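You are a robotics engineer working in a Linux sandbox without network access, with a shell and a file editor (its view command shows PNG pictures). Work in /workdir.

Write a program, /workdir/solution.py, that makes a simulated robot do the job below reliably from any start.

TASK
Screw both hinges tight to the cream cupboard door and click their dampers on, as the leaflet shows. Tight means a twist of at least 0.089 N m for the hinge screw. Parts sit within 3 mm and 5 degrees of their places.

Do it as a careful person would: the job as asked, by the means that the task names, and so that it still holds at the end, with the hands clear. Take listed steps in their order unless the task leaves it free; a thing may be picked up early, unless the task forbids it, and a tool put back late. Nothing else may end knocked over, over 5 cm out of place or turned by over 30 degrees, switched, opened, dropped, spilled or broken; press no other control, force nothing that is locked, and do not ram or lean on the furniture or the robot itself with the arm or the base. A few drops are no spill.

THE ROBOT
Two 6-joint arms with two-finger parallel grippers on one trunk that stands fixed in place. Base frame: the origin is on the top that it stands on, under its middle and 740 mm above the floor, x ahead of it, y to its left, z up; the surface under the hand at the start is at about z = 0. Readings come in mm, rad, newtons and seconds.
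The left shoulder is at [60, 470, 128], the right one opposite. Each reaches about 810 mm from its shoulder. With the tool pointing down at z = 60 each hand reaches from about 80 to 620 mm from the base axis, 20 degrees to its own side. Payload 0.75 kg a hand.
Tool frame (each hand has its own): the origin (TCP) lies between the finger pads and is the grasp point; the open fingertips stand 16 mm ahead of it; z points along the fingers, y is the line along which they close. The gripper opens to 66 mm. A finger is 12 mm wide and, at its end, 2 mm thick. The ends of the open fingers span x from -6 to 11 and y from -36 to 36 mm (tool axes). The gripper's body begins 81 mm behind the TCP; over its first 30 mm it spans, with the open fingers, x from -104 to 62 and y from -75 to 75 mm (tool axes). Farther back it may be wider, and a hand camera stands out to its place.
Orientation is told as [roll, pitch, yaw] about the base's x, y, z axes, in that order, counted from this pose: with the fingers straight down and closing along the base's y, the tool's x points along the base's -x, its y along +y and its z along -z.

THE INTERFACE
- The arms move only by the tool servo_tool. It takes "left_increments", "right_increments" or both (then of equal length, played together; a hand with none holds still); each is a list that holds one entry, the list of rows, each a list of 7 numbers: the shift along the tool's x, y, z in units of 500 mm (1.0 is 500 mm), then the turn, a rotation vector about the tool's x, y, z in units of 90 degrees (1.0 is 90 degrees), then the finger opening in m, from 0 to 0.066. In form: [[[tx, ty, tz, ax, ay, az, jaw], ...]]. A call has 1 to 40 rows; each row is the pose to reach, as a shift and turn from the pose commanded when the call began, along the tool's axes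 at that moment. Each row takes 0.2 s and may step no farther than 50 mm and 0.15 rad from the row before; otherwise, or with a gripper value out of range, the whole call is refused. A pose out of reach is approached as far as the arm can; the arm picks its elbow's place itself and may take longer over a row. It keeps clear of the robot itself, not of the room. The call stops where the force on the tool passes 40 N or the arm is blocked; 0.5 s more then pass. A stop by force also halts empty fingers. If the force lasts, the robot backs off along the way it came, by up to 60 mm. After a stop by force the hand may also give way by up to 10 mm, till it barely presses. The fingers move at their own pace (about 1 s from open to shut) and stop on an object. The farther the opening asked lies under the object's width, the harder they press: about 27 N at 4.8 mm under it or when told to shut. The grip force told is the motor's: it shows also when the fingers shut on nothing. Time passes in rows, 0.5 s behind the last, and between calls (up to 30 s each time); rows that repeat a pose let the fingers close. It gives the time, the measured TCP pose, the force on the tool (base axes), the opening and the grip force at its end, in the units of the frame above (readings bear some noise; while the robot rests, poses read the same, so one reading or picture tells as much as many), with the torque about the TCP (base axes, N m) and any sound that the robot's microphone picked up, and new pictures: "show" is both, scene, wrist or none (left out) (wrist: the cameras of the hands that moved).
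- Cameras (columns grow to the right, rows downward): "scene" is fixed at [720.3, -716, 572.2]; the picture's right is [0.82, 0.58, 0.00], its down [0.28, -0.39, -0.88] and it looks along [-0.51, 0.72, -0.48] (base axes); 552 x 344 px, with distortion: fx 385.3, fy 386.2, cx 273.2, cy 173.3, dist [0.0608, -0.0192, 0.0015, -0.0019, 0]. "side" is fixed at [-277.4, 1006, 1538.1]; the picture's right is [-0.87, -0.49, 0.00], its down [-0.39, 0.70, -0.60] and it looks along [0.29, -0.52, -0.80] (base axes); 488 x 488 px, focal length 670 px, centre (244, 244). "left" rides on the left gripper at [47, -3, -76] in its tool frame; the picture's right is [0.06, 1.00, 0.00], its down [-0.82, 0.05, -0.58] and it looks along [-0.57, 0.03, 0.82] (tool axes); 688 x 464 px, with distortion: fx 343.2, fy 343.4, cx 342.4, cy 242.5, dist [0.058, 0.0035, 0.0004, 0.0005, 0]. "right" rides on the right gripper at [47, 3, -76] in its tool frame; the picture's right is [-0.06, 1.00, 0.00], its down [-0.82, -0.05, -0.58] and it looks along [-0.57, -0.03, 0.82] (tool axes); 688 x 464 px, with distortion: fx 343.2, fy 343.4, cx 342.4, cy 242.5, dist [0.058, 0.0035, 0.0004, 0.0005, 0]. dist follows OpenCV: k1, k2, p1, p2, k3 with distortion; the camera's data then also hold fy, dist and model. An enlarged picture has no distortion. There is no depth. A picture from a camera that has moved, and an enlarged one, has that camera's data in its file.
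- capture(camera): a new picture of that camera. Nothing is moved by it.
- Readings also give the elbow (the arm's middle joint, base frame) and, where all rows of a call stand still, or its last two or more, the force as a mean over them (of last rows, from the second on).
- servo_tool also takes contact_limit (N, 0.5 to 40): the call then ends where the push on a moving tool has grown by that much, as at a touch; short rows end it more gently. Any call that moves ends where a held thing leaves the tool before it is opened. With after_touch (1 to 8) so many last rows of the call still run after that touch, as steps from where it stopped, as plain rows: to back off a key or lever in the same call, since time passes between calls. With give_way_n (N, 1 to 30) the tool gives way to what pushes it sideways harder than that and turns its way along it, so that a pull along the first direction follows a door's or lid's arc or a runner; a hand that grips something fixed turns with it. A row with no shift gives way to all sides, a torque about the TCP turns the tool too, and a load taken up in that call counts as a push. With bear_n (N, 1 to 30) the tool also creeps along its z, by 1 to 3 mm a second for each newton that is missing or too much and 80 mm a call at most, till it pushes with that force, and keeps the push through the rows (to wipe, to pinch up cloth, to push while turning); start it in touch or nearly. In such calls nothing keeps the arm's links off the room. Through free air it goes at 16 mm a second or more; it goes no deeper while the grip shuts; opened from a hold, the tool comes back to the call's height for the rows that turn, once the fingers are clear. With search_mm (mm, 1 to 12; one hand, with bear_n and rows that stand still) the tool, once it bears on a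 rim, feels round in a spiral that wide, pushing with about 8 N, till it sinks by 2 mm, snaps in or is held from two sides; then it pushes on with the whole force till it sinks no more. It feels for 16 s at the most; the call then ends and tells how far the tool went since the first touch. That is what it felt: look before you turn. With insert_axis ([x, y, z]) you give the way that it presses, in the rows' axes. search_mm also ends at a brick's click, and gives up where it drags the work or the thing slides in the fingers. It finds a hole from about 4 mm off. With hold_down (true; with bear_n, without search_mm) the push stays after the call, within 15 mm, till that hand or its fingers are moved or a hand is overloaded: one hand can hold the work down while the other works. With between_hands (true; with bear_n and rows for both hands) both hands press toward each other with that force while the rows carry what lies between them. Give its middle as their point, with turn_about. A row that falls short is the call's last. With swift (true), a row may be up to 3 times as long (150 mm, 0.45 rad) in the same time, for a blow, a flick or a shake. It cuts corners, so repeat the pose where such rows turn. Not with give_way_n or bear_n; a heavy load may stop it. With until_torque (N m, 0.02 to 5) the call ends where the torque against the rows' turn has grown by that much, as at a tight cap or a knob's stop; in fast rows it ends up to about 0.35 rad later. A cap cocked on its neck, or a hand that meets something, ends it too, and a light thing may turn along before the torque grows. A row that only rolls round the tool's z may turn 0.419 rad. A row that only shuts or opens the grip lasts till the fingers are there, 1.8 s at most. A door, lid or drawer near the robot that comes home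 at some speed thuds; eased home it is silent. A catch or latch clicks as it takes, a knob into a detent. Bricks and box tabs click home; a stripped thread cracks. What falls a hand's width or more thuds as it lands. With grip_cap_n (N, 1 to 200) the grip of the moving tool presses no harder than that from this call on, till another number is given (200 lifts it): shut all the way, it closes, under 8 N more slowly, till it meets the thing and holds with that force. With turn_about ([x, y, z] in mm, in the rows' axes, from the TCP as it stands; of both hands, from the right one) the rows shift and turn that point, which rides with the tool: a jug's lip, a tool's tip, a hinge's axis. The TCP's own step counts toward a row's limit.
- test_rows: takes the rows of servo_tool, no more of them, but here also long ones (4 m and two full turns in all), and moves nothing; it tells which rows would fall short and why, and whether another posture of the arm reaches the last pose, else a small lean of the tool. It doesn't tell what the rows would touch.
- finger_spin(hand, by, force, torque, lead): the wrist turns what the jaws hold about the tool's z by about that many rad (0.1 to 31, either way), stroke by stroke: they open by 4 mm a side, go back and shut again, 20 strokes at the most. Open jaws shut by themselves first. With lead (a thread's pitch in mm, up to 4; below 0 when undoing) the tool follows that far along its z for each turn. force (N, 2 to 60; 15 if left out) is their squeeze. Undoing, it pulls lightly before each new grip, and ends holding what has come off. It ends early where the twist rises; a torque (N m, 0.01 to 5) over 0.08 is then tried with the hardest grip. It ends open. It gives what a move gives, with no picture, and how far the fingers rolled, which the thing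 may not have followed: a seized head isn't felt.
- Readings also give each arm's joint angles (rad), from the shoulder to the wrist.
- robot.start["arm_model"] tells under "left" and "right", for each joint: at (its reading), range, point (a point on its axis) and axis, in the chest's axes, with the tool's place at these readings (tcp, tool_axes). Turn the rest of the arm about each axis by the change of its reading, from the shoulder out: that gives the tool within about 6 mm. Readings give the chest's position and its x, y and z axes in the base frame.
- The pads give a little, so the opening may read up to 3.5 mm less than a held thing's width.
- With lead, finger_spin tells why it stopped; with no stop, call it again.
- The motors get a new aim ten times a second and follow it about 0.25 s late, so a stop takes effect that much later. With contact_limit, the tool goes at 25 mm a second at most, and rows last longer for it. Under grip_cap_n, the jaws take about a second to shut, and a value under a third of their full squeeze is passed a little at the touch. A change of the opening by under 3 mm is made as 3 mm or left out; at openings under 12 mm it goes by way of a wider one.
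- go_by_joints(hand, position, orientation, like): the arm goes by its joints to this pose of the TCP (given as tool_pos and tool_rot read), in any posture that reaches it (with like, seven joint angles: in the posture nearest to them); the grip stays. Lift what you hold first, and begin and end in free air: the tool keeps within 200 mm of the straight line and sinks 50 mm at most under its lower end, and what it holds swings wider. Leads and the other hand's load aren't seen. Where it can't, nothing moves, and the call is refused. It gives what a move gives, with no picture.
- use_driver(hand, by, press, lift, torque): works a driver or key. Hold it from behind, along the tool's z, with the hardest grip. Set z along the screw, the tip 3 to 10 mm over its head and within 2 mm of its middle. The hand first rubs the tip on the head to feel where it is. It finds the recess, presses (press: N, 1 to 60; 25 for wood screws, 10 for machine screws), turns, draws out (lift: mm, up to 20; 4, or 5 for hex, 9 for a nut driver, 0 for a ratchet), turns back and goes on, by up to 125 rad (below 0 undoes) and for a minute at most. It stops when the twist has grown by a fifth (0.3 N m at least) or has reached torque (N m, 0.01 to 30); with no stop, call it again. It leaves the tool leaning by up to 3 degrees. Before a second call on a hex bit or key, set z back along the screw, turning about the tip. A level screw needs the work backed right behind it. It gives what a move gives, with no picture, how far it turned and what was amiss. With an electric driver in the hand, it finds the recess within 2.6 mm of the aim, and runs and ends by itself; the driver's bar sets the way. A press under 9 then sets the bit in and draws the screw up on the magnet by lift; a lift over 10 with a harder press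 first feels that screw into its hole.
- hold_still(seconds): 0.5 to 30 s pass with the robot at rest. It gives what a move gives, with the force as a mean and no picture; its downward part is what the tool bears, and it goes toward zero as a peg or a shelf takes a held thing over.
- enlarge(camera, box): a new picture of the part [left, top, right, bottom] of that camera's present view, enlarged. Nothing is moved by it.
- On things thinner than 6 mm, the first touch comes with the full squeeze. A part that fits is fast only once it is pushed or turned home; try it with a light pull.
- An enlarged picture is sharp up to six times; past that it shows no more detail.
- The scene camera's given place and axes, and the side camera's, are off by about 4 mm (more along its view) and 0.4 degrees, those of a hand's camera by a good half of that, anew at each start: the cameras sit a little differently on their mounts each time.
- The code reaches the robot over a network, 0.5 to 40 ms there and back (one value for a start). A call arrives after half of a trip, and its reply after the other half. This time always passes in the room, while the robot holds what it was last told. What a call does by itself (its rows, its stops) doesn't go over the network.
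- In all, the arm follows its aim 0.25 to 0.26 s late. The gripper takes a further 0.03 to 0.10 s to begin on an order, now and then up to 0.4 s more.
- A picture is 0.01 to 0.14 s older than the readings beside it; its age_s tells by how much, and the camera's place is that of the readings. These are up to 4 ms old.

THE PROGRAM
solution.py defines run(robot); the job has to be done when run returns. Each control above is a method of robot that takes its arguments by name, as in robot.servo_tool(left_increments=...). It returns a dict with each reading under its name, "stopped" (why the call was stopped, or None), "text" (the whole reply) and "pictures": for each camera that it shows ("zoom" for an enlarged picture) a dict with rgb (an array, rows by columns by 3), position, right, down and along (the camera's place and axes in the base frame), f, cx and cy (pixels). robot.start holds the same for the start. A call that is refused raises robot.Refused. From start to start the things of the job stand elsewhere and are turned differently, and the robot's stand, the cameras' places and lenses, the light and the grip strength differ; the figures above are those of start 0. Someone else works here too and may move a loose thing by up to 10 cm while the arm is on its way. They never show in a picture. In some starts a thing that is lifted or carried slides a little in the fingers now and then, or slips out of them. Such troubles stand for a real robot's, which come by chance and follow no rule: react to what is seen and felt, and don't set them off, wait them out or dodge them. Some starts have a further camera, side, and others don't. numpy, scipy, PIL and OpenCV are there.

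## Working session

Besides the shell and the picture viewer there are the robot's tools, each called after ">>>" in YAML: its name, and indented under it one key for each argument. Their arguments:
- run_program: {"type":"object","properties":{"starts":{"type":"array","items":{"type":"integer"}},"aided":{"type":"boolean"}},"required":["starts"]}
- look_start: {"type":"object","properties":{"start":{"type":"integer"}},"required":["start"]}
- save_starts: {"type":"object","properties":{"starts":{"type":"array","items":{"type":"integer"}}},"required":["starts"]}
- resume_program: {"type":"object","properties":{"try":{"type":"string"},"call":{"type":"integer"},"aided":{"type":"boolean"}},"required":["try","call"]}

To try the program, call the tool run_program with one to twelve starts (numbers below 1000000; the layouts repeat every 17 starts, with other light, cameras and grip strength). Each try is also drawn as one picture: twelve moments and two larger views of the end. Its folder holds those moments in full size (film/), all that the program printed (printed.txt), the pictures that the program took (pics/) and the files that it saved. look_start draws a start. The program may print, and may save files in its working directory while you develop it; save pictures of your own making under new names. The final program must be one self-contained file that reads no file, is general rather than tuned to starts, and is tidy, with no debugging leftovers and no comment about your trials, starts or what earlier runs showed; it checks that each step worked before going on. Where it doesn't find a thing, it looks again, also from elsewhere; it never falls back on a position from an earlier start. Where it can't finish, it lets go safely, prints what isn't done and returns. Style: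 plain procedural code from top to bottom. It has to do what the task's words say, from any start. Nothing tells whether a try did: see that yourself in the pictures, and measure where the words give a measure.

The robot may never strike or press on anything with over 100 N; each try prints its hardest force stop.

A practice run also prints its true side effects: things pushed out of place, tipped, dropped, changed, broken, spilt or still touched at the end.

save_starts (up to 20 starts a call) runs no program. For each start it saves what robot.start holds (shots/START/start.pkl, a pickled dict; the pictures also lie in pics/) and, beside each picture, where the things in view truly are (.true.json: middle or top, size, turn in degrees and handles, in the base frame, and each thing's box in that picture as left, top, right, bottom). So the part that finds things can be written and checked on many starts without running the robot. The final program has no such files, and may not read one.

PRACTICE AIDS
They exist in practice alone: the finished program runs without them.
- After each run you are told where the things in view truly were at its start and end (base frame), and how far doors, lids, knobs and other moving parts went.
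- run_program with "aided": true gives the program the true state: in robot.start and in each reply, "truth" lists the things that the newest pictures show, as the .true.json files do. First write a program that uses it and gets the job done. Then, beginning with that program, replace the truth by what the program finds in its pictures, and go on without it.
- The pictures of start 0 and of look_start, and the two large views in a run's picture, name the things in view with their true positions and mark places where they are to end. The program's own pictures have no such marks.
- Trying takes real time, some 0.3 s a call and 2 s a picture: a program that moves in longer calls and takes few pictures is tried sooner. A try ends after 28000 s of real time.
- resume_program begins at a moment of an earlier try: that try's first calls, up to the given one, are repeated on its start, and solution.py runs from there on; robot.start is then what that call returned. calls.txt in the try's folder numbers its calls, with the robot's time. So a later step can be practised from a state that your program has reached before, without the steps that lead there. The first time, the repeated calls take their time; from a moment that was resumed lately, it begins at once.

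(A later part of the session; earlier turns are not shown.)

>>> run_program:
  starts: [300,301,302,303,304,305,306,307,308,309,310,311]

```text
start 300: the program ran to its end; ended at 1339 s after 615 calls; force stops 0; side effects: none; picture: runs/060_start300/film.png
truly, at the start (base frame, mm): cup hinge middle [288.0, 452.0, 15.0], turned -13.0 degrees; cup hinge middle [202.0, 34.0, 11.0], turned -102.0 degrees; hinge damper middle [160.0, 130.0, 9.0], turned 73.0 degrees; hinge damper middle [390.0, 413.0, 9.0], turned 106.0 degrees; hinge screw middle [328.0, -209.0, 3.0], turned -20.0 degrees; electric cross screwdriver middle [448.0, -250.0, 159.0], turned -101.0 degrees; cupboard door middle [430.0, 30.0, 9.0], turned -90.0 degrees; way bar (green end pushed in: it drives in; red: o middle [444.0, -249.0, 108.0], slid to 5.0 (shut -5.0, open 5.0); electric cross screwdriver shaft middle [449.0, -250.0, 55.0], turned to 0.0 degrees (shut 0.0, open 360.0); cross screwdriver middle [433.0, -333.0, 101.0], turned -101.0 degrees; tool block middle [441.0, -292.0, 35.0], turned -101.0 degrees; leaflet middle [689.0, 27.0, 133.0], turned -89.0 degrees
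truly, at the end (base frame, mm): cup hinge middle [294.0, 130.0, 22.0], turned -91.0 degrees; cup hinge middle [294.0, -70.0, 22.0], turned -90.0 degrees; hinge damper middle [286.0, 130.0, 40.0], turned -90.0 degrees; hinge damper middle [286.0, -70.0, 40.0], turned -90.0 degrees; cross screwdriver middle [432.0, -333.0, 101.0], turned -101.0 degrees; electric cross screwdriver middle [449.0, -248.0, 159.0], turned -93.0 degrees; way bar (green end pushed in: it drives in; red: o middle [443.0, -249.0, 109.0], slid to 5.0 (shut -5.0, open 5.0); cupboard door middle [430.0, 29.0, 9.0], turned -90.0 degrees; tool block middle [439.0, -293.0, 35.0], turned -101.0 degrees; electric cross screwdriver shaft middle [447.0, -250.0, 55.0], turned to -9084.4 degrees (shut 0.0, open 360.0)
truly, parts that move: way bar (green end pushed in: it drives in; red: o slides from -5 (shut) to 5 (open) mm: 5 at the start, 5 to 5 on the way, 5 at the end; electric cross screwdriver shaft turns from 0 (shut) to 360 (open) degrees: 0 at the start, -9084.4 to 0 on the way, -9084.4 at the end
Both hinges are screwed tight and both dampers are on.

start 301: the program ran to its end; ended at 1315 s after 603 calls; force stops 0; side effects: none; picture: runs/060_start301/film.png
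truly, at the start (base frame, mm): cup hinge middle [277.0, 386.0, 15.0], turned -18.0 degrees; cup hinge middle [412.0, 292.0, 11.0], turned 72.0 degrees; hinge damper middle [171.0, 113.0, 9.0], turned 101.0 degrees; hinge screw middle [197.0, -345.0, 3.0], turned -23.0 degrees; hinge damper middle [637.0, 281.0, 9.0], turned -37.0 degrees; hinge screw middle [143.0, -347.0, 3.0], turned -164.0 degrees; electric cross screwdriver middle [491.0, -315.0, 159.0], turned -108.0 degrees; way bar (green end pushed in: it drives in; red: o middle [486.0, -313.0, 108.0], slid to 5.0 (shut -5.0, open 5.0); cross screwdriver middle [465.0, -395.0, 101.0], turned -108.0 degrees; electric cross screwdriver shaft middle [491.0, -315.0, 55.0], turned to 0.0 degrees (shut 0.0, open 360.0); tool block middle [478.0, -356.0, 35.0], turned -108.0 degrees; cupboard door middle [430.0, -20.0, 9.0], turned -90.0 degrees; leaflet middle [688.0, -48.0, 133.0], turned -91.0 degrees
truly, at the end (base frame, mm): cup hinge middle [294.0, 80.0, 22.0], turned -90.0 degrees; cup hinge middle [294.0, -120.0, 22.0], turned -90.0 degrees; hinge damper middle [286.0, -120.0, 40.0], turned -90.0 degrees; hinge screw middle [336.0, 103.0, 14.0], turned -72.0 degrees; hinge damper middle [286.0, 80.0, 40.0], turned -90.0 degrees; hinge screw middle [336.0, -145.0, 14.0], turned -30.0 degrees; hinge screw middle [336.0, 55.0, 14.0], turned -179.0 degrees; cross screwdriver middle [465.0, -395.0, 101.0], turned -108.0 degrees; electric cross screwdriver middle [494.0, -316.0, 159.0], turned -113.0 degrees; way bar (green end pushed in: it drives in; red: o middle [488.0, -314.0, 109.0], slid to 5.0 (shut -5.0, open 5.0); tool block middle [478.0, -356.0, 35.0], turned -108.0 degrees; electric cross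 screwdriver shaft middle [492.0, -315.0, 55.0], turned to -8980.0 degrees (shut 0.0, open 360.0); cupboard door middle [430.0, -20.0, 9.0], turned -90.0 degrees
truly, parts that move: way bar (green end pushed in: it drives in; red: o slides from -5 (shut) to 5 (open) mm: 5 at the start, 5 to 5 on the way, 5 at the end; electric cross screwdriver shaft turns from 0 (shut) to 360 (open) degrees: 0 at the start, -8980 to 0 on the way, -8980 at the end
Both hinges are screwed tight and both dampers are on.

start 302: the program ran to its end; ended at 1461 s after 663 calls; force stops 0; side effects: none; picture: runs/060_start302/film.png
truly, at the start (base frame, mm): cup hinge middle [171.0, 238.0, 11.0], turned -168.0 degrees; cup hinge middle [468.0, 199.0, 11.0], turned 90.0 degrees; hinge damper middle [522.0, 326.0, 9.0], turned 60.0 degrees; hinge screw middle [132.0, -362.0, 3.0], turned 173.0 degrees; hinge damper middle [473.0, 453.0, 9.0], turned -80.0 degrees; hinge screw middle [374.0, -273.0, 3.0], turned -126.0 degrees; hinge screw middle [315.0, -367.0, 3.0], turned -73.0 degrees; cupboard door middle [430.0, -20.0, 9.0], turned -90.0 degrees; electric cross screwdriver middle [501.0, -276.0, 159.0], turned -112.0 degrees; way bar (green end pushed in: it drives in; red: o middle [497.0, -275.0, 108.0], slid to 5.0 (shut -5.0, open 5.0); cross screwdriver middle [471.0, -355.0, 101.0], turned -112.0 degrees; tool block middle [486.0, -316.0, 35.0], turned -112.0 degrees; leaflet middle [691.0, 108.0, 133.0], turned -87.0 degrees
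truly, at the end (base frame, mm): cup hinge middle [294.0, 80.0, 22.0], turned -91.0 degrees; cup hinge middle [295.0, -121.0, 22.0], turned -90.0 degrees; hinge damper middle [286.0, -121.0, 40.0], turned -90.0 degrees; hinge screw middle [335.0, 55.0, 14.0], turned -50.0 degrees; hinge screw middle [336.0, -145.0, 14.0], turned 1.0 degrees; hinge damper middle [285.0, 80.0, 40.0], turned -90.0 degrees; hinge screw middle [336.0, -97.0, 14.0], turned -86.0 degrees; hinge screw middle [335.0, 103.0, 14.0], turned -46.0 degrees; cross screwdriver middle [470.0, -355.0, 101.0], turned -111.0 degrees; electric cross screwdriver middle [499.0, -276.0, 159.0], turned -111.0 degrees; way bar (green end pushed in: it drives in; red: o middle [495.0, -274.0, 108.0], slid to 5.0 (shut -5.0, open 5.0); cupboard door middle [430.0, -20.0, 9.0], turned -90.0 degrees; tool block middle [485.0, -317.0, 35.0], turned -111.0 degrees; electric cross screwdriver shaft middle [501.0, -277.0, 55.0], turned to -8936.4 degrees (shut 0.0, open 360.0)
truly, parts that move: way bar (green end pushed in: it drives in; red: o slides from -5 (shut) to 5 (open) mm: 5 at the start, 5 to 5 on the way, 5 at the end; electric cross screwdriver shaft turns from 0 (shut) to 360 (open) degrees: 0 at the start, -8936.4 to 0 on the way, -8936.4 at the end
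Both hinges are screwed tight and both dampers are on.

start 303: the program ran to its end; ended at 1333 s after 592 calls; force stops 0; side effects: none; picture: runs/060_start303/film.png
truly, at the start (base frame, mm): cup hinge middle [253.0, 414.0, 11.0], turned 107.0 degrees; cup hinge middle [352.0, 266.0, 11.0], turned 166.0 degrees; hinge damper middle [465.0, 296.0, 9.0], turned 96.0 degrees; hinge damper middle [210.0, 102.0, 9.0], turned -85.0 degrees; cupboard door middle [430.0, -70.0, 9.0], turned -90.0 degrees; electric cross screwdriver middle [415.0, -404.0, 159.0], turned -110.0 degrees; way bar (green end pushed in: it drives in; red: o middle [410.0, -403.0, 108.0], slid to 5.0 (shut -5.0, open 5.0); leaflet middle [684.0, -159.0, 133.0], turned -87.0 degrees; tool block middle [401.0, -445.0, 35.0], turned -110.0 degrees; cross screwdriver middle [387.0, -484.0, 101.0], turned -110.0 degrees
truly, at the end (base frame, mm): cup hinge middle [295.0, -170.0, 22.0], turned -90.0 degrees; cup hinge middle [294.0, 29.0, 22.0], turned -90.0 degrees; hinge damper middle [286.0, 29.0, 40.0], turned -90.0 degrees; hinge damper middle [286.0, -170.0, 40.0], turned -90.0 degrees; electric cross screwdriver middle [413.0, -403.0, 159.0], turned -114.0 degrees; cross screwdriver middle [387.0, -484.0, 101.0], turned -110.0 degrees; way bar (green end pushed in: it drives in; red: o middle [409.0, -401.0, 108.0], slid to 5.0 (shut -5.0, open 5.0); electric cross screwdriver shaft middle [415.0, -404.0, 55.0], turned to -8974.6 degrees (shut 0.0, open 360.0); tool block middle [401.0, -445.0, 35.0], turned -110.0 degrees; cupboard door middle [430.0, -71.0, 9.0], turned -90.0 degrees
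truly, parts that move: way bar (green end pushed in: it drives in; red: o slides from -5 (shut) to 5 (open) mm: 5 at the start, 5 to 5 on the way, 5 at the end; electric cross screwdriver shaft turns from 0 (shut) to 360 (open) degrees: 0 at the start, -8974.6 to 0 on the way, -8974.6 at the end
Both hinges are screwed tight and both dampers are on.

start 304: the program ran to its end; ended at 1499 s after 705 calls; force stops 1, the hardest at 49 N; side effects: none; picture: runs/060_start304/film.png
truly, at the start (base frame, mm): cup hinge middle [407.0, 282.0, 11.0], turned -87.0 degrees; cup hinge middle [283.0, 406.0, 15.0], turned -41.0 degrees; hinge damper middle [534.0, 288.0, 9.0], turned -148.0 degrees; hinge screw middle [319.0, -503.0, 3.0], turned -95.0 degrees; hinge screw middle [220.0, -352.0, 3.0], turned -105.0 degrees; hinge damper middle [98.0, 88.0, 9.0], turned 158.0 degrees; hinge screw middle [198.0, -255.0, 3.0], turned -162.0 degrees; hinge screw middle [283.0, -136.0, 3.0], turned -112.0 degrees; cupboard door middle [430.0, -20.0, 9.0], turned -90.0 degrees; electric cross screwdriver middle [490.0, -330.0, 159.0], turned -120.0 degrees; way bar (green end pushed in: it drives in; red: o middle [486.0, -327.0, 108.0], slid to 5.0 (shut -5.0, open 5.0); cross screwdriver middle [449.0, -403.0, 101.0], turned -120.0 degrees; electric cross screwdriver shaft middle [491.0, -330.0, 55.0], turned to 0.0 degrees (shut 0.0, open 360.0); leaflet middle [701.0, 6.0, 133.0], turned -91.0 degrees; tool block middle [470.0, -367.0, 35.0], turned -120.0 degrees
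truly, at the end (base frame, mm): cup hinge middle [294.0, 79.0, 22.0], turned -90.0 degrees; cup hinge middle [295.0, -121.0, 22.0], turned -91.0 degrees; hinge damper middle [286.0, 79.0, 40.0], turned -90.0 degrees; hinge damper middle [286.0, -120.0, 40.0], turned -90.0 degrees; hinge screw middle [335.0, 103.0, 14.0], turned -140.0 degrees; cross screwdriver middle [449.0, -403.0, 101.0], turned -120.0 degrees; electric cross screwdriver middle [491.0, -328.0, 159.0], turned -111.0 degrees; way bar (green end pushed in: it drives in; red: o middle [487.0, -327.0, 108.0], slid to 5.0 (shut -5.0, open 5.0); tool block middle [470.0, -367.0, 35.0], turned -120.0 degrees; electric cross screwdriver shaft middle [492.0, -330.0, 55.0], turned to -9020.7 degrees (shut 0.0, open 360.0); cupboard door middle [430.0, -21.0, 9.0], turned -90.0 degrees
truly, parts that move: way bar (green end pushed in: it drives in; red: o slides from -5 (shut) to 5 (open) mm: 5 at the start, 5 to 5 on the way, 5 at the end; electric cross screwdriver shaft turns from 0 (shut) to 360 (open) degrees: 0 at the start, -9020.7 to 0 on the way, -9020.7 at the end
Both hinges are screwed tight and both dampers are on.

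start 305: the program ran to its end; ended at 4016 s after 1719 calls; force stops 0; side effects: none; picture: runs/060_start305/film.png
truly, at the start (base frame, mm): cup hinge middle [238.0, 321.0, 15.0], turned 79.0 degrees; cup hinge middle [419.0, 385.0, 11.0], turned -116.0 degrees; hinge damper middle [505.0, 218.0, 9.0], turned 7.0 degrees; hinge screw middle [166.0, -133.0, 3.0], turned -178.0 degrees; hinge screw middle [145.0, -90.0, 3.0], turned -113.0 degrees; hinge damper middle [127.0, 76.0, 9.0], turned 87.0 degrees; hinge screw middle [285.0, -199.0, 9.0], turned -177.0 degrees; hinge screw middle [227.0, -191.0, 3.0], turned 43.0 degrees; electric cross screwdriver middle [382.0, -319.0, 159.0], turned -81.0 degrees; way bar (green end pushed in: it drives in; red: o middle [377.0, -320.0, 108.0], slid to 5.0 (shut -5.0, open 5.0); cupboard door middle [430.0, -20.0, 9.0], turned -90.0 degrees; electric cross screwdriver shaft middle [383.0, -320.0, 55.0], turned to 0.0 degrees (shut 0.0, open 360.0); cross screwdriver middle [395.0, -402.0, 101.0], turned -81.0 degrees; tool block middle [389.0, -362.0, 35.0], turned -81.0 degrees; leaflet middle [696.0, -27.0, 133.0], turned -90.0 degrees
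truly, at the end (base frame, mm): cup hinge middle [295.0, -120.0, 22.0], turned -89.0 degrees; cup hinge middle [295.0, 80.0, 22.0], turned -90.0 degrees; hinge damper middle [505.0, 218.0, 9.0], turned 7.0 degrees; hinge screw middle [336.0, -144.0, 25.0], turned -112.0 degrees; hinge screw middle [195.0, 26.0, 3.0], turned 163.0 degrees; hinge damper middle [127.0, 76.0, 9.0], turned 87.0 degrees; hinge screw middle [285.0, -199.0, 9.0], turned -177.0 degrees; hinge screw middle [336.0, -96.0, 25.0], turned 175.0 degrees; cross screwdriver middle [394.0, -403.0, 101.0], turned -82.0 degrees; electric cross screwdriver middle [381.0, -319.0, 159.0], turned -83.0 degrees; way bar (green end pushed in: it drives in; red: o middle [376.0, -320.0, 108.0], slid to 5.0 (shut -5.0, open 5.0); electric cross screwdriver shaft middle [381.0, -320.0, 55.0], turned to 0.0 degrees (shut 0.0, open 360.0); tool block middle [387.0, -362.0, 35.0], turned -83.0 degrees
truly, parts that move: way bar (green end pushed in: it drives in; red: o slides from -5 (shut) to 5 (open) mm: 5 at the start, 5 to 5 on the way, 5 at the end; electric cross screwdriver shaft turns from 0 (shut) to 360 (open) degrees: 0 at the start, 0 to 0 on the way, 0 at the end
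Not done: 4 screws to tighten, 2 dampers to click on

start 306: the program ran to its end; ended at 1381 s after 652 calls; force stops 0; side effects: none; picture: runs/060_start306/film.png
truly, at the start (base frame, mm): cup hinge middle [133.0, 316.0, 11.0], turned -147.0 degrees; cup hinge middle [365.0, 456.0, 11.0], turned 85.0 degrees; hinge damper middle [604.0, 325.0, 9.0], turned 45.0 degrees; hinge screw middle [177.0, -354.0, 3.0], turned -100.0 degrees; hinge damper middle [415.0, 317.0, 9.0], turned 52.0 degrees; hinge screw middle [259.0, 43.0, 3.0], turned 24.0 degrees; electric cross screwdriver middle [390.0, -229.0, 159.0], turned -57.0 degrees; way bar (green end pushed in: it drives in; red: o middle [387.0, -231.0, 108.0], slid to 5.0 (shut -5.0, open 5.0); electric cross screwdriver shaft middle [391.0, -229.0, 55.0], turned to 0.0 degrees (shut 0.0, open 360.0); cupboard door middle [430.0, 80.0, 9.0], turned -90.0 degrees; cross screwdriver middle [437.0, -299.0, 101.0], turned -58.0 degrees; tool block middle [414.0, -264.0, 35.0], turned -58.0 degrees; leaflet middle [687.0, 9.0, 133.0], turned -90.0 degrees
truly, at the end (base frame, mm): cup hinge middle [294.0, -20.0, 22.0], turned -90.0 degrees; cup hinge middle [294.0, 179.0, 22.0], turned -91.0 degrees; hinge damper middle [285.0, 180.0, 40.0], turned -90.0 degrees; hinge screw middle [335.0, 155.0, 14.0], turned 147.0 degrees; hinge damper middle [286.0, -20.0, 40.0], turned -90.0 degrees; hinge screw middle [335.0, 203.0, 14.0], turned -14.0 degrees; cross screwdriver middle [437.0, -299.0, 101.0], turned -57.0 degrees; electric cross screwdriver middle [390.0, -231.0, 159.0], turned -57.0 degrees; way bar (green end pushed in: it drives in; red: o middle [386.0, -233.0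, 108.0], slid to 5.0 (shut -5.0, open 5.0); cupboard door middle [430.0, 79.0, 9.0], turned -90.0 degrees; electric cross screwdriver shaft middle [391.0, -229.0, 55.0], turned to -8928.5 degrees (shut 0.0, open 360.0); tool block middle [414.0, -264.0, 35.0], turned -57.0 degrees
truly, parts that move: way bar (green end pushed in: it drives in; red: o slides from -5 (shut) to 5 (open) mm: 5 at the start, 5 to 5 on the way, 5 at the end; electric cross screwdriver shaft turns from 0 (shut) to 360 (open) degrees: 0 at the start, -8928.5 to 0 on the way, -8928.5 at the end
Both hinges are screwed tight and both dampers are on.

start 307: the program crashed; ended at 189 s after 78 calls; force stops 0; side effects: none; picture: runs/060_start307/film.png
truly, at the start (base frame, mm): cup hinge middle [264.0, 358.0, 15.0], turned -117.0 degrees; cup hinge middle [152.0, -45.0, 11.0], turned -5.0 degrees; hinge damper middle [560.0, 271.0, 9.0], turned 54.0 degrees; hinge screw middle [192.0, -305.0, 3.0], turned -22.0 degrees; hinge screw middle [318.0, -244.0, 3.0], turned 6.0 degrees; hinge damper middle [388.0, 436.0, 9.0], turned -35.0 degrees; hinge screw middle [207.0, -244.0, 3.0], turned -126.0 degrees; hinge screw middle [137.0, -145.0, 3.0], turned -65.0 degrees; electric cross screwdriver middle [386.0, -332.0, 159.0], turned -96.0 degrees; way bar (green end pushed in: it drives in; red: o middle [382.0, -332.0, 108.0], slid to 5.0 (shut -5.0, open 5.0); electric cross screwdriver shaft middle [387.0, -333.0, 55.0], turned to 0.0 degrees (shut 0.0, open 360.0); cupboard door middle [430.0, -20.0, 9.0], turned -90.0 degrees; cross screwdriver middle [379.0, -416.0, 101.0], turned -96.0 degrees; tool block middle [383.0, -375.0, 35.0], turned -96.0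 degrees; leaflet middle [701.0, -7.0, 133.0], turned -90.0 degrees
truly, at the end (base frame, mm): cup hinge middle [264.0, 358.0, 15.0], turned -117.0 degrees; cup hinge middle [152.0, -45.0, 11.0], turned -5.0 degrees; hinge damper middle [560.0, 271.0, 9.0], turned 54.0 degrees; hinge screw middle [192.0, -305.0, 3.0], turned -22.0 degrees; hinge screw middle [318.0, -244.0, 3.0], turned 6.0 degrees; hinge damper middle [388.0, 436.0, 9.0], turned -35.0 degrees; hinge screw middle [207.0, -244.0, 3.0], turned -126.0 degrees; hinge screw middle [137.0, -145.0, 3.0], turned -65.0 degrees; cupboard door middle [430.0, -20.0, 9.0], turned -90.0 degrees; electric cross screwdriver middle [386.0, -332.0, 159.0], turned -96.0 degrees; way bar (green end pushed in: it drives in; red: o middle [382.0, -332.0, 108.0], slid to 5.0 (shut -5.0, open 5.0); electric cross screwdriver shaft middle [387.0, -333.0, 55.0], turned to 0.0 degrees (shut 0.0, open 360.0); tool block middle [383.0, -375.0, 35.0], turned -96.0 degrees; cross screwdriver middle [379.0, -416.0, 101.0], turned -96.0 degrees; leaflet middle [701.0, -7.0, 133.0], turned -90.0 degrees
truly, parts that move: way bar (green end pushed in: it drives in; red: o slides from -5 (shut) to 5 (open) mm: 5 at the start, 5 to 5 on the way, 5 at the end; electric cross screwdriver shaft turns from 0 (shut) to 360 (open) degrees: 0 at the start, 0 to 0 on the way, 0 at the end
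Traceback (most recent call last):
  File "solution.py", line 2269, in run
    undone = assemble(robot, job)
  File "solution.py", line 2253, in assemble
    if not get_ready(robot, job):
           ~~~~~~~~~^^^^^^^^^^^^
  File "solution.py", line 1359, in get_ready
    calibrate_arm(robot, job, arm, 9, (170, 300), 0.85)
    ~~~~~~~~~~~~~^^^^^^^^^^^^^^^^^^^^^^^^^^^^^^^^^^^^^^
  File "solution.py", line 1175, in calibrate_arm
    view_door(robot, arm)
    ~~~~~~~~~^^^^^^^^^^^^
  File "solution.py", line 1154, in view_door
    arm['creams'].append(np.median(sample(chroma(picture), face[sample(picture['free'], face) > 0.5]), axis=0))
                                   ~~~~~~^^^^^^^^^^^^^^^^^^^^^^^^^^^^^^^^^^^^^^^^^^^^^^^^^^^^^^^^^^^^
  File "solution.py", line 396, in sample
    values = cv2.remap(image, block, None, cv2.INTER_LINEAR)
cv2.error: OpenCV(4.12.0) /io/opencv/modules/imgproc/src/imgwarp.cpp:1703: error: (-215:Assertion failed) !_map1.empty() in function 'remap'

start 308: the program ran to its end; ended at 1354 s after 619 calls; force stops 0; side effects: none; picture: runs/060_start308/film.png
truly, at the start (base frame, mm): cup hinge middle [214.0, 290.0, 15.0], turned 109.0 degrees; cup hinge middle [443.0, 388.0, 11.0], turned 108.0 degrees; hinge damper middle [408.0, 202.0, 9.0], turned -174.0 degrees; hinge screw middle [188.0, -405.0, 3.0], turned -177.0 degrees; hinge damper middle [186.0, 37.0, 9.0], turned -37.0 degrees; hinge screw middle [412.0, -506.0, 3.0], turned 8.0 degrees; hinge screw middle [142.0, -121.0, 3.0], turned -92.0 degrees; electric cross screwdriver middle [421.0, -286.0, 159.0], turned -101.0 degrees; way bar (green end pushed in: it drives in; red: o middle [417.0, -285.0, 108.0], slid to 5.0 (shut -5.0, open 5.0);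 cross screwdriver middle [407.0, -369.0, 101.0], turned -101.0 degrees; cupboard door middle [430.0, -20.0, 9.0], turned -90.0 degrees; electric cross screwdriver shaft middle [422.0, -286.0, 55.0], turned to 0.0 degrees (shut 0.0, open 360.0); tool block middle [415.0, -328.0, 35.0], turned -101.0 degrees; leaflet middle [689.0, 12.0, 133.0], turned -89.0 degrees
truly, at the end (base frame, mm): cup hinge middle [295.0, -120.0, 22.0], turned -90.0 degrees; cup hinge middle [294.0, 80.0, 22.0], turned -91.0 degrees; hinge damper middle [285.0, 80.0, 40.0], turned -90.0 degrees; hinge screw middle [336.0, -145.0, 14.0], turned 133.0 degrees; hinge screw middle [335.0, -97.0, 14.0], turned 112.0 degrees; hinge damper middle [286.0, -120.0, 40.0], turned -90.0 degrees; hinge screw middle [335.0, 55.0, 14.0], turned -143.0 degrees; hinge screw middle [335.0, 103.0, 14.0], turned -45.0 degrees; cross screwdriver middle [407.0, -369.0, 101.0], turned -101.0 degrees; electric cross screwdriver middle [420.0, -287.0, 159.0], turned -98.0 degrees; way bar (green end pushed in: it drives in; red: o middle [416.0, -286.0, 108.0], slid to 5.0 (shut -5.0, open 5.0); tool block middle [415.0, -328.0, 35.0], turned -101.0 degrees; electric cross screwdriver shaft middle [422.0, -287.0, 55.0], turned to -8938.2 degrees (shut 0.0, open 360.0); cupboard door middle [430.0, -21.0, 9.0], turned -90.0 degrees
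truly, parts that move: way bar (green end pushed in: it drives in; red: o slides from -5 (shut) to 5 (open) mm: 5 at the start, 5 to 5 on the way, 5 at the end; electric cross screwdriver shaft turns from 0 (shut) to 360 (open) degrees: 0 at the start, -8938.2 to 0 on the way, -8938.2 at the end
Both hinges are screwed tight and both dampers are on.

start 309: the simulator could not run this start; take another

start 310: the program ran to its end; ended at 1450 s after 653 calls; force stops 0; side effects: none; picture: runs/060_start310/film.png
truly, at the start (base frame, mm): cup hinge middle [333.0, 342.0, 11.0], turned 69.0 degrees; cup hinge middle [261.0, 223.0, 15.0], turned 72.0 degrees; hinge damper middle [503.0, 262.0, 9.0], turned -50.0 degrees; hinge screw middle [201.0, -426.0, 3.0], turned -8.0 degrees; hinge damper middle [393.0, 233.0, 9.0], turned -41.0 degrees; hinge screw middle [276.0, -57.0, 3.0], turned 156.0 degrees; hinge screw middle [156.0, -214.0, 3.0], turned -104.0 degrees; electric cross screwdriver middle [390.0, -324.0, 159.0], turned -54.0 degrees; cupboard door middle [430.0, -20.0, 9.0], turned -90.0 degrees; way bar (green end pushed in: it drives in; red: o middle [386.0, -327.0, 108.0], slid to 5.0 (shut -5.0, open 5.0); electric cross screwdriver shaft middle [390.0, -324.0, 55.0], turned to 0.0 degrees (shut 0.0, open 360.0); cross screwdriver middle [440.0, -392.0, 101.0], turned -54.0 degrees; tool block middle [416.0, -359.0, 35.0], turned -54.0 degrees; leaflet middle [692.0, -52.0, 133.0], turned -90.0 degrees
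truly, at the end (base frame, mm): cup hinge middle [294.0, 80.0, 22.0], turned -91.0 degrees; cup hinge middle [294.0, -120.0, 22.0], turned -90.0 degrees; hinge damper middle [286.0, 80.0, 40.0], turned -90.0 degrees; hinge screw middle [335.0, 104.0, 14.0], turned -178.0 degrees; hinge damper middle [286.0, -120.0, 40.0], turned -90.0 degrees; hinge screw middle [335.0, 56.0, 14.0], turned -87.0 degrees; hinge screw middle [336.0, -144.0, 14.0], turned 151.0 degrees; electric cross screwdriver middle [387.0, -326.0, 159.0], turned -45.0 degrees; cross screwdriver middle [440.0, -392.0, 101.0], turned -54.0 degrees; way bar (green end pushed in: it drives in; red: o middle [385.0, -328.0, 108.0], slid to 5.0 (shut -5.0, open 5.0); electric cross screwdriver shaft middle [389.0, -324.0, 55.0], turned to -8974.9 degrees (shut 0.0, open 360.0); tool block middle [415.0, -359.0, 35.0], turned -54.0 degrees; cupboard door middle [430.0, -20.0, 9.0], turned -90.0 degrees
truly, parts that move: way bar (green end pushed in: it drives in; red: o slides from -5 (shut) to 5 (open) mm: 5 at the start, 5 to 5 on the way, 5 at the end; electric cross screwdriver shaft turns from 0 (shut) to 360 (open) degrees: 0 at the start, -8974.9 to 0 on the way, -8974.9 at the end
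Both hinges are screwed tight and both dampers are on.

start 311: the program ran to its end; ended at 1582 s after 720 calls; force stops 0; side effects: none; picture: runs/060_start311/film.png
truly, at the start (base frame, mm): cup hinge middle [214.0, 296.0, 11.0], turned 169.0 degrees; cup hinge middle [135.0, 137.0, 11.0], turned 73.0 degrees; hinge damper middle [425.0, 251.0, 9.0], turned 12.0 degrees; hinge screw middle [195.0, -422.0, 3.0], turned -104.0 degrees; hinge screw middle [134.0, -54.0, 3.0], turned -158.0 degrees; hinge damper middle [524.0, 212.0, 9.0], turned -145.0 degrees; hinge screw middle [270.0, -429.0, 3.0], turned -54.0 degrees; hinge screw middle [257.0, -192.0, 3.0], turned -163.0 degrees; electric cross screwdriver middle [396.0, -319.0, 159.0], turned -82.0 degrees; way bar (green end pushed in: it drives in; red: o middle [392.0, -320.0, 108.0], slid to 5.0 (shut -5.0, open 5.0); cupboard door middle [430.0, -20.0, 9.0], turned -90.0 degrees; electric cross screwdriver shaft middle [397.0, -319.0, 55.0], turned to 0.0 degrees (shut 0.0, open 360.0); cross screwdriver middle [409.0, -402.0, 101.0], turned -82.0 degrees; tool block middle [403.0, -361.0, 35.0], turned -82.0 degrees; leaflet middle [689.0, -42.0, 133.0], turned -90.0 degrees
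truly, at the end (base frame, mm): cup hinge middle [294.0, 80.0, 22.0], turned -91.0 degrees; cup hinge middle [294.0, -120.0, 22.0], turned -90.0 degrees; hinge damper middle [286.0, -120.0, 40.0], turned -90.0 degrees; hinge screw middle [335.0, -97.0, 14.0], turned 12.0 degrees; hinge screw middle [335.0, 103.0, 14.0], turned -133.0 degrees; hinge damper middle [286.0, 80.0, 40.0], turned -90.0 degrees; hinge screw middle [335.0, 55.0, 14.0], turned 99.0 degrees; cross screwdriver middle [408.0, -402.0, 101.0], turned -82.0 degrees; electric cross screwdriver middle [398.0, -318.0, 159.0], turned -84.0 degrees; way bar (green end pushed in: it drives in; red: o middle [393.0, -319.0, 109.0], slid to 5.0 (shut -5.0, open 5.0); electric cross screwdriver shaft middle [397.0, -319.0, 55.0], turned to -8895.3 degrees (shut 0.0, open 360.0); tool block middle [402.0, -361.0, 35.0], turned -82.0 degrees; cupboard door middle [430.0, -21.0, 9.0], turned -90.0 degrees
truly, parts that move: way bar (green end pushed in: it drives in; red: o slides from -5 (shut) to 5 (open) mm: 5 at the start, 5 to 5 on the way, 5 at the end; electric cross screwdriver shaft turns from 0 (shut) to 360 (open) degrees: 0 at the start, -8895.3 to 0 on the way, -8895.3 at the end
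Both hinges are screwed tight and both dampers are on.
```

```bash
cd /workdir; ls runs/060_start307 runs/060_start307/pics | head -20 | tr '\n' ' '; tail -4 runs/060_start307/calls.txt | cut -c1-200; ls runs/060_start307/pics | tail -4; ls runs/060_start305/pics | wc -l; grep -n -i "stop" runs/060_start304/calls.txt | cut -c1-300
```

```text
runs/060_start307: calls.txt film film.png pics printed.txt solution.py  runs/060_start307/pics: 000_left.json 000_left.png 000_right.json 000_right.png 000_scene.json 000_scene.png 000_side.json 000_side.png 010_left.json 010_left.png 014_right.json 75 184.7 s servo_tool
76 184.7 s capture
77 188.8 s servo_tool
78 188.8 s capture
099_right.json
099_right.png
101_right.json
101_right.png
726
```

View /workdir/runs/060_start305/film.png

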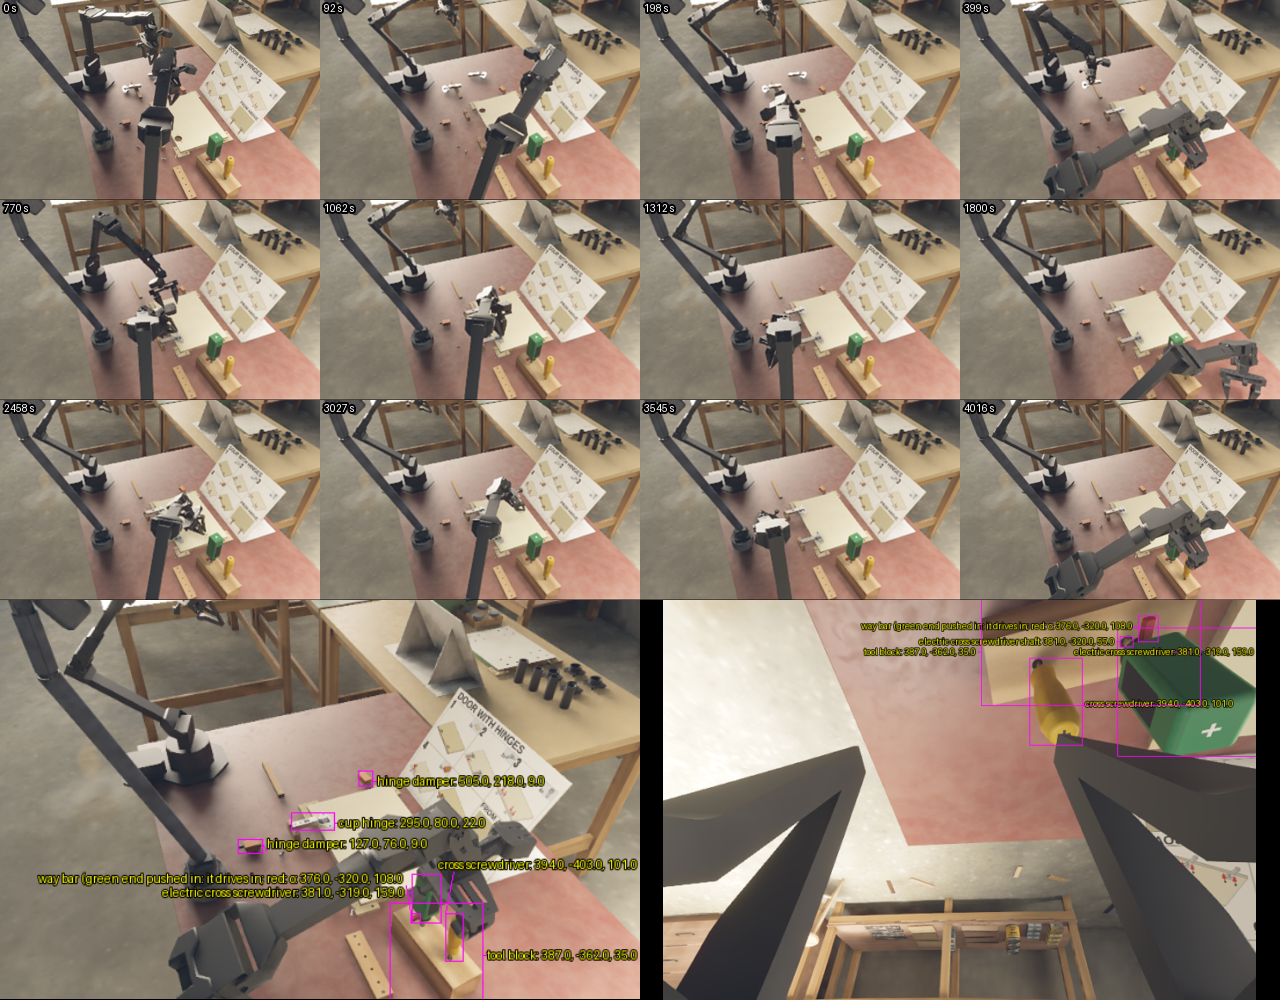

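```bash
cd /workdir; wc -l src/*.py; cat src/b_motion.py
```

```text
   178 src/a_geometry.py
   184 src/b_motion.py
   258 src/c_door.py
   299 src/d_parts.py
   207 src/e_room.py
   236 src/f_survey.py
   160 src/g_find.py
   457 src/h_handle.py
   226 src/i_driver.py
    68 src/z_run.py
  2273 total
# ---------------------------------------------------------------- moving an arm

SAG = np.array([0, -1.2, -9.5, 0, 0, 0]) * 1e-3
SAG_PER_LOAD = np.array([0, -2.6, 0, -17, -8, 0]) * 1e-3
FRICTION = np.array([4.5, 4.1, 7.0, 1.5, 1.0, 4.0]) * 1e-3
FRICTION_PER_LOAD = np.array([0, 1.13, 0, 0, 0, 0]) * 1e-3
COMPLIANCE = np.array([13.2, 3.0, 4.0, 13.6, 6.5, 80.0]) * 1e-3      # rad for each N m
STEP = np.array([1.6, 1.6, 2.5, 0.4, 0.4, 2.5]) * 1e-3      # the least that a joint can be moved by
DRIFT_LIMIT = np.array([8, 8, 6, 0.05, 0.05, 0.05])


def new_arms(reply):
    arms = {side: dict(side=side, base=np.eye(4), offset=np.zeros(6), mount=MOUNT[side], fit=np.zeros(18),
                       views=[], creams=[], drag=np.zeros((2, 6)), jaw=66.0, load=None, weight=0.0, heard='',
                       failures=[]) for side in SHOULDER}
    arms['left']['other'], arms['right']['other'] = arms['right'], arms['left']
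    take_readings(arms['left'], reply)
    for arm in arms.values():
        lose_aim(arm)
    return arms


def take_readings(mover, reply):
    """Notes what both arms read, as the one that rests sags a little too."""
    mover['heard'] += str(reply.get('heard', ''))
    for arm in (mover, mover['other']):
        side = arm['side']
        rotation = Rotation.from_euler('xyz', reply[side + '_tool_rot']).as_matrix() @ DOWN
        arm['bent'] = 1 if reply[side + '_joint angles'][5] >= 0 else -1
        arm['q'] = backward(side, pose(reply[side + '_tool_pos'], rotation), arm['bent'])
        arm['width'] = float(reply[side + '_grip_width'])
        arm['reply'] = reply


def lag(arm, q, way):
    """How far the aim has to lead each joint that moves this way (-1, 0 or 1) against sag and friction."""
    weight = loads(arm['side'], q)
    learned = (arm['drag'][0] * (1 - way) + arm['drag'][1] * (1 + way)) / 2
    return (SAG + SAG_PER_LOAD * weight + (FRICTION + FRICTION_PER_LOAD * abs(weight)) * way + learned
            + strain(arm, q, UP * arm['weight']))


def strain(arm, q, force, point=(0, 0, 0)):
    """How far the aim has to lead the joints for a point of the tool to push with this force."""
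    elbow, wrist, tool, axes = chain(arm['side'], q)
    levers = apply(tool, point) - np.array([SHOULDER[arm['side']]] * 2 + [elbow] + [wrist] * 3)
    return COMPLIANCE * (axes * np.cross(levers / 1000, force)).sum(1)


def synchronise(robot, arm):
    """Gives the motors a known aim again after a call that changed it. For free air only."""
    aim = arm['q'] + lag(arm, arm['q'], np.zeros(6))
    tool = forward(arm['side'], aim)
    angles = Rotation.from_matrix(tool[:3, :3] @ DOWN).as_euler('xyz')
    try:
        reply = robot.go_by_joints(hand=arm['side'], position=tool[:3, 3].tolist(), orientation=angles.tolist(),
                                   like=list(arm['reply'][arm['side'] + '_joint angles']))
    except robot.Refused:
        return
    take_readings(arm, reply)
    arm['aim'], arm['synced'] = aim, not reply['stopped']


def lose_aim(arm):
    arm['aim'], arm['synced'] = arm['q'] + lag(arm, arm['q'], np.zeros(6)), False


def play(robot, arm, aims):
    """Sends the motors through these aims, one a row. False if the arm was stopped on its way."""
    side, steps, last = arm['side'], [], arm['aim']
    for aim in aims:
        change = gap(forward(side, aim), forward(side, last))
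        count = int(max(norm(change[:3]) / 42, norm(change[3:]) / 0.13, abs(aim - last).max() / 0.13)) + 1
        steps += [last + (aim - last) * (i + 1) / count for i in range(count)]
        last = aim
    while steps:
        origin, rows = inverse(forward(side, arm['aim'])), []
        while steps and len(rows) < 40 and (not rows or norm(rows[-1][3:6]) < 1.6):
            arm['aim'] = steps.pop(0)
            row = origin @ forward(side, arm['aim'])
            rows.append(np.r_[row[:3, 3] / 500, turn_vector(row[:3, :3]) / (np.pi / 2), arm['jaw'] / 1000].tolist())
        try:
            reply = robot.servo_tool(**{side + '_increments': [rows]})
        except robot.Refused:
            lose_aim(arm)
            return False
        take_readings(arm, reply)
        if reply['stopped'] or any('out of reach' in key for key in reply):
            lose_aim(arm)
            if norm(arm['other']['aim'] - arm['other']['q'] - lag(arm['other'], arm['other']['q'], np.zeros(6))) > 0.04:
                lose_aim(arm['other'])
            return False
    return True


def leads(arm, start, path):
    """The aims that take the joints from start through a list of readings, ahead by their lag."""
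    aims, way, last = [], np.zeros(6), start
    for i, q in enumerate(path):
        ahead = path[min(i + 1, len(path) - 1)] - last
        moving = abs(ahead) > STEP
        way, last = np.where(moving, np.sign(ahead), way), np.where(moving, q, last)
        aims.append(q + lag(arm, q, way))
    return aims


def eased(count):
    """Fractions of a way that starts briskly and ends gently."""
    t = np.arange(1, count + 1) / count
    return 1 - (1 - t) ** 2 * (1 + t)


def swing(robot, arm, stops):
    """Turns the joints evenly through a list of readings, and learns their lag at its end anew."""
    path, last = [], arm['q']
    for q in stops:
        change = q - last
        length = norm(gap(forward(arm['side'], q), forward(arm['side'], last))[:3])
        path += [last + change * t for t in eased(int(max(abs(change).max() / 0.1, length / 32)) + 2)]
        last = q
    if not play(robot, arm, leads(arm, arm['q'], path)):
        return False
    miss = np.clip(last - arm['q'], -0.008, 0.008) * (abs(change) > 0.04)
    arm['drag'] += miss * np.array([np.where(change < 0, 0.4, 0.15), np.where(change > 0, 0.4, 0.15)])
    return True


def slide(robot, arm, goal, speed=12.0):
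    """Moves the tool along a straight line, by about speed mm a row."""
    here = tool_now(arm)
    change = gap(goal, here)
    count = int(max(norm(change[:3]), norm(change[3:]) * 200) / speed) + 2
    path = [joints_for(arm, nudged(here, change * t)) for t in eased(count)]
    return all(within_range(q, 0.0) for q in path) and play(robot, arm, leads(arm, arm['q'], path))


def rise(robot, arm, height, speed=12.0):
    return slide(robot, arm, shifted(tool_now(arm), UP * height), speed)


def stroke(arm, end, depth):
    """The aims that rise, swing a little aside and come straight down to a pose, and those that go on by a depth."""
    aside, height = np.cross(UP, level(arm['q'][0])), tool_now(arm)[2, 3] - end[2, 3]
    way = [(up, off) for up, off in ((3, 0), (10, 0), (16, 3)) if up > height]
    way += [(20, 7), (20, 3.5), (18, 0), (13.5, 0), (9, 0), (4.5, 0), (0, 0)]
    beyond = [(-down, 0) for down in np.linspace(0, depth, int(depth / 2.5) + 2)[1:]]
    path = [joints_for(arm, shifted(end, UP * up + aside * off)) for up, off in way + beyond]
    aims = leads(arm, arm['q'], path) if all(within_range(q, 0.0) for q in path) else []
    return aims[:len(way)], aims[len(way):]


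def hover(robot, arm, goal, point, tolerance, depth):
    """Comes down on the goal again and again till a point of the tool is right over its place.

    The joints stick and slip on short ways, but end alike after like strokes.
    Gives the aims that go on down by the depth, or None if the arm can't get there.
    """
    correction, hub = np.zeros(6), pose(point)
    for attempt, gain in enumerate((0.8, 0.6, 0.4, 0.3, 0.3, 0.3, 0.3, 0.3)):
        approach, plunge = stroke(arm, nudged(goal @ hub, correction) @ inverse(hub), depth)
        if not approach or not play(robot, arm, approach):
            return None
        miss = gap(goal @ hub, tool_now(arm) @ hub)
        if norm(miss[:2]) < tolerance * (1 + 0.15 * attempt) and abs(miss[2]) < tolerance + 1:
            break
        correction = np.clip(correction + miss * gain, -DRIFT_LIMIT, DRIFT_LIMIT)
    return plunge


def relax(robot, arm):
    """Stops pressing, and stays in place."""
    return play(robot, arm, [arm['q'] + lag(arm, arm['q'], np.zeros(6))] * 2)


def set_jaw(robot, arm, width):
    """Opens or shuts the fingers and waits till they rest."""
    arm['jaw'] = float(width)
    for _ in range(4):
        before = arm['width']
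        play(robot, arm, [arm['aim']] * 3)
        if abs(arm['width'] - width) < 1.0 or abs(arm['width'] - before) < 0.4:
            break
```

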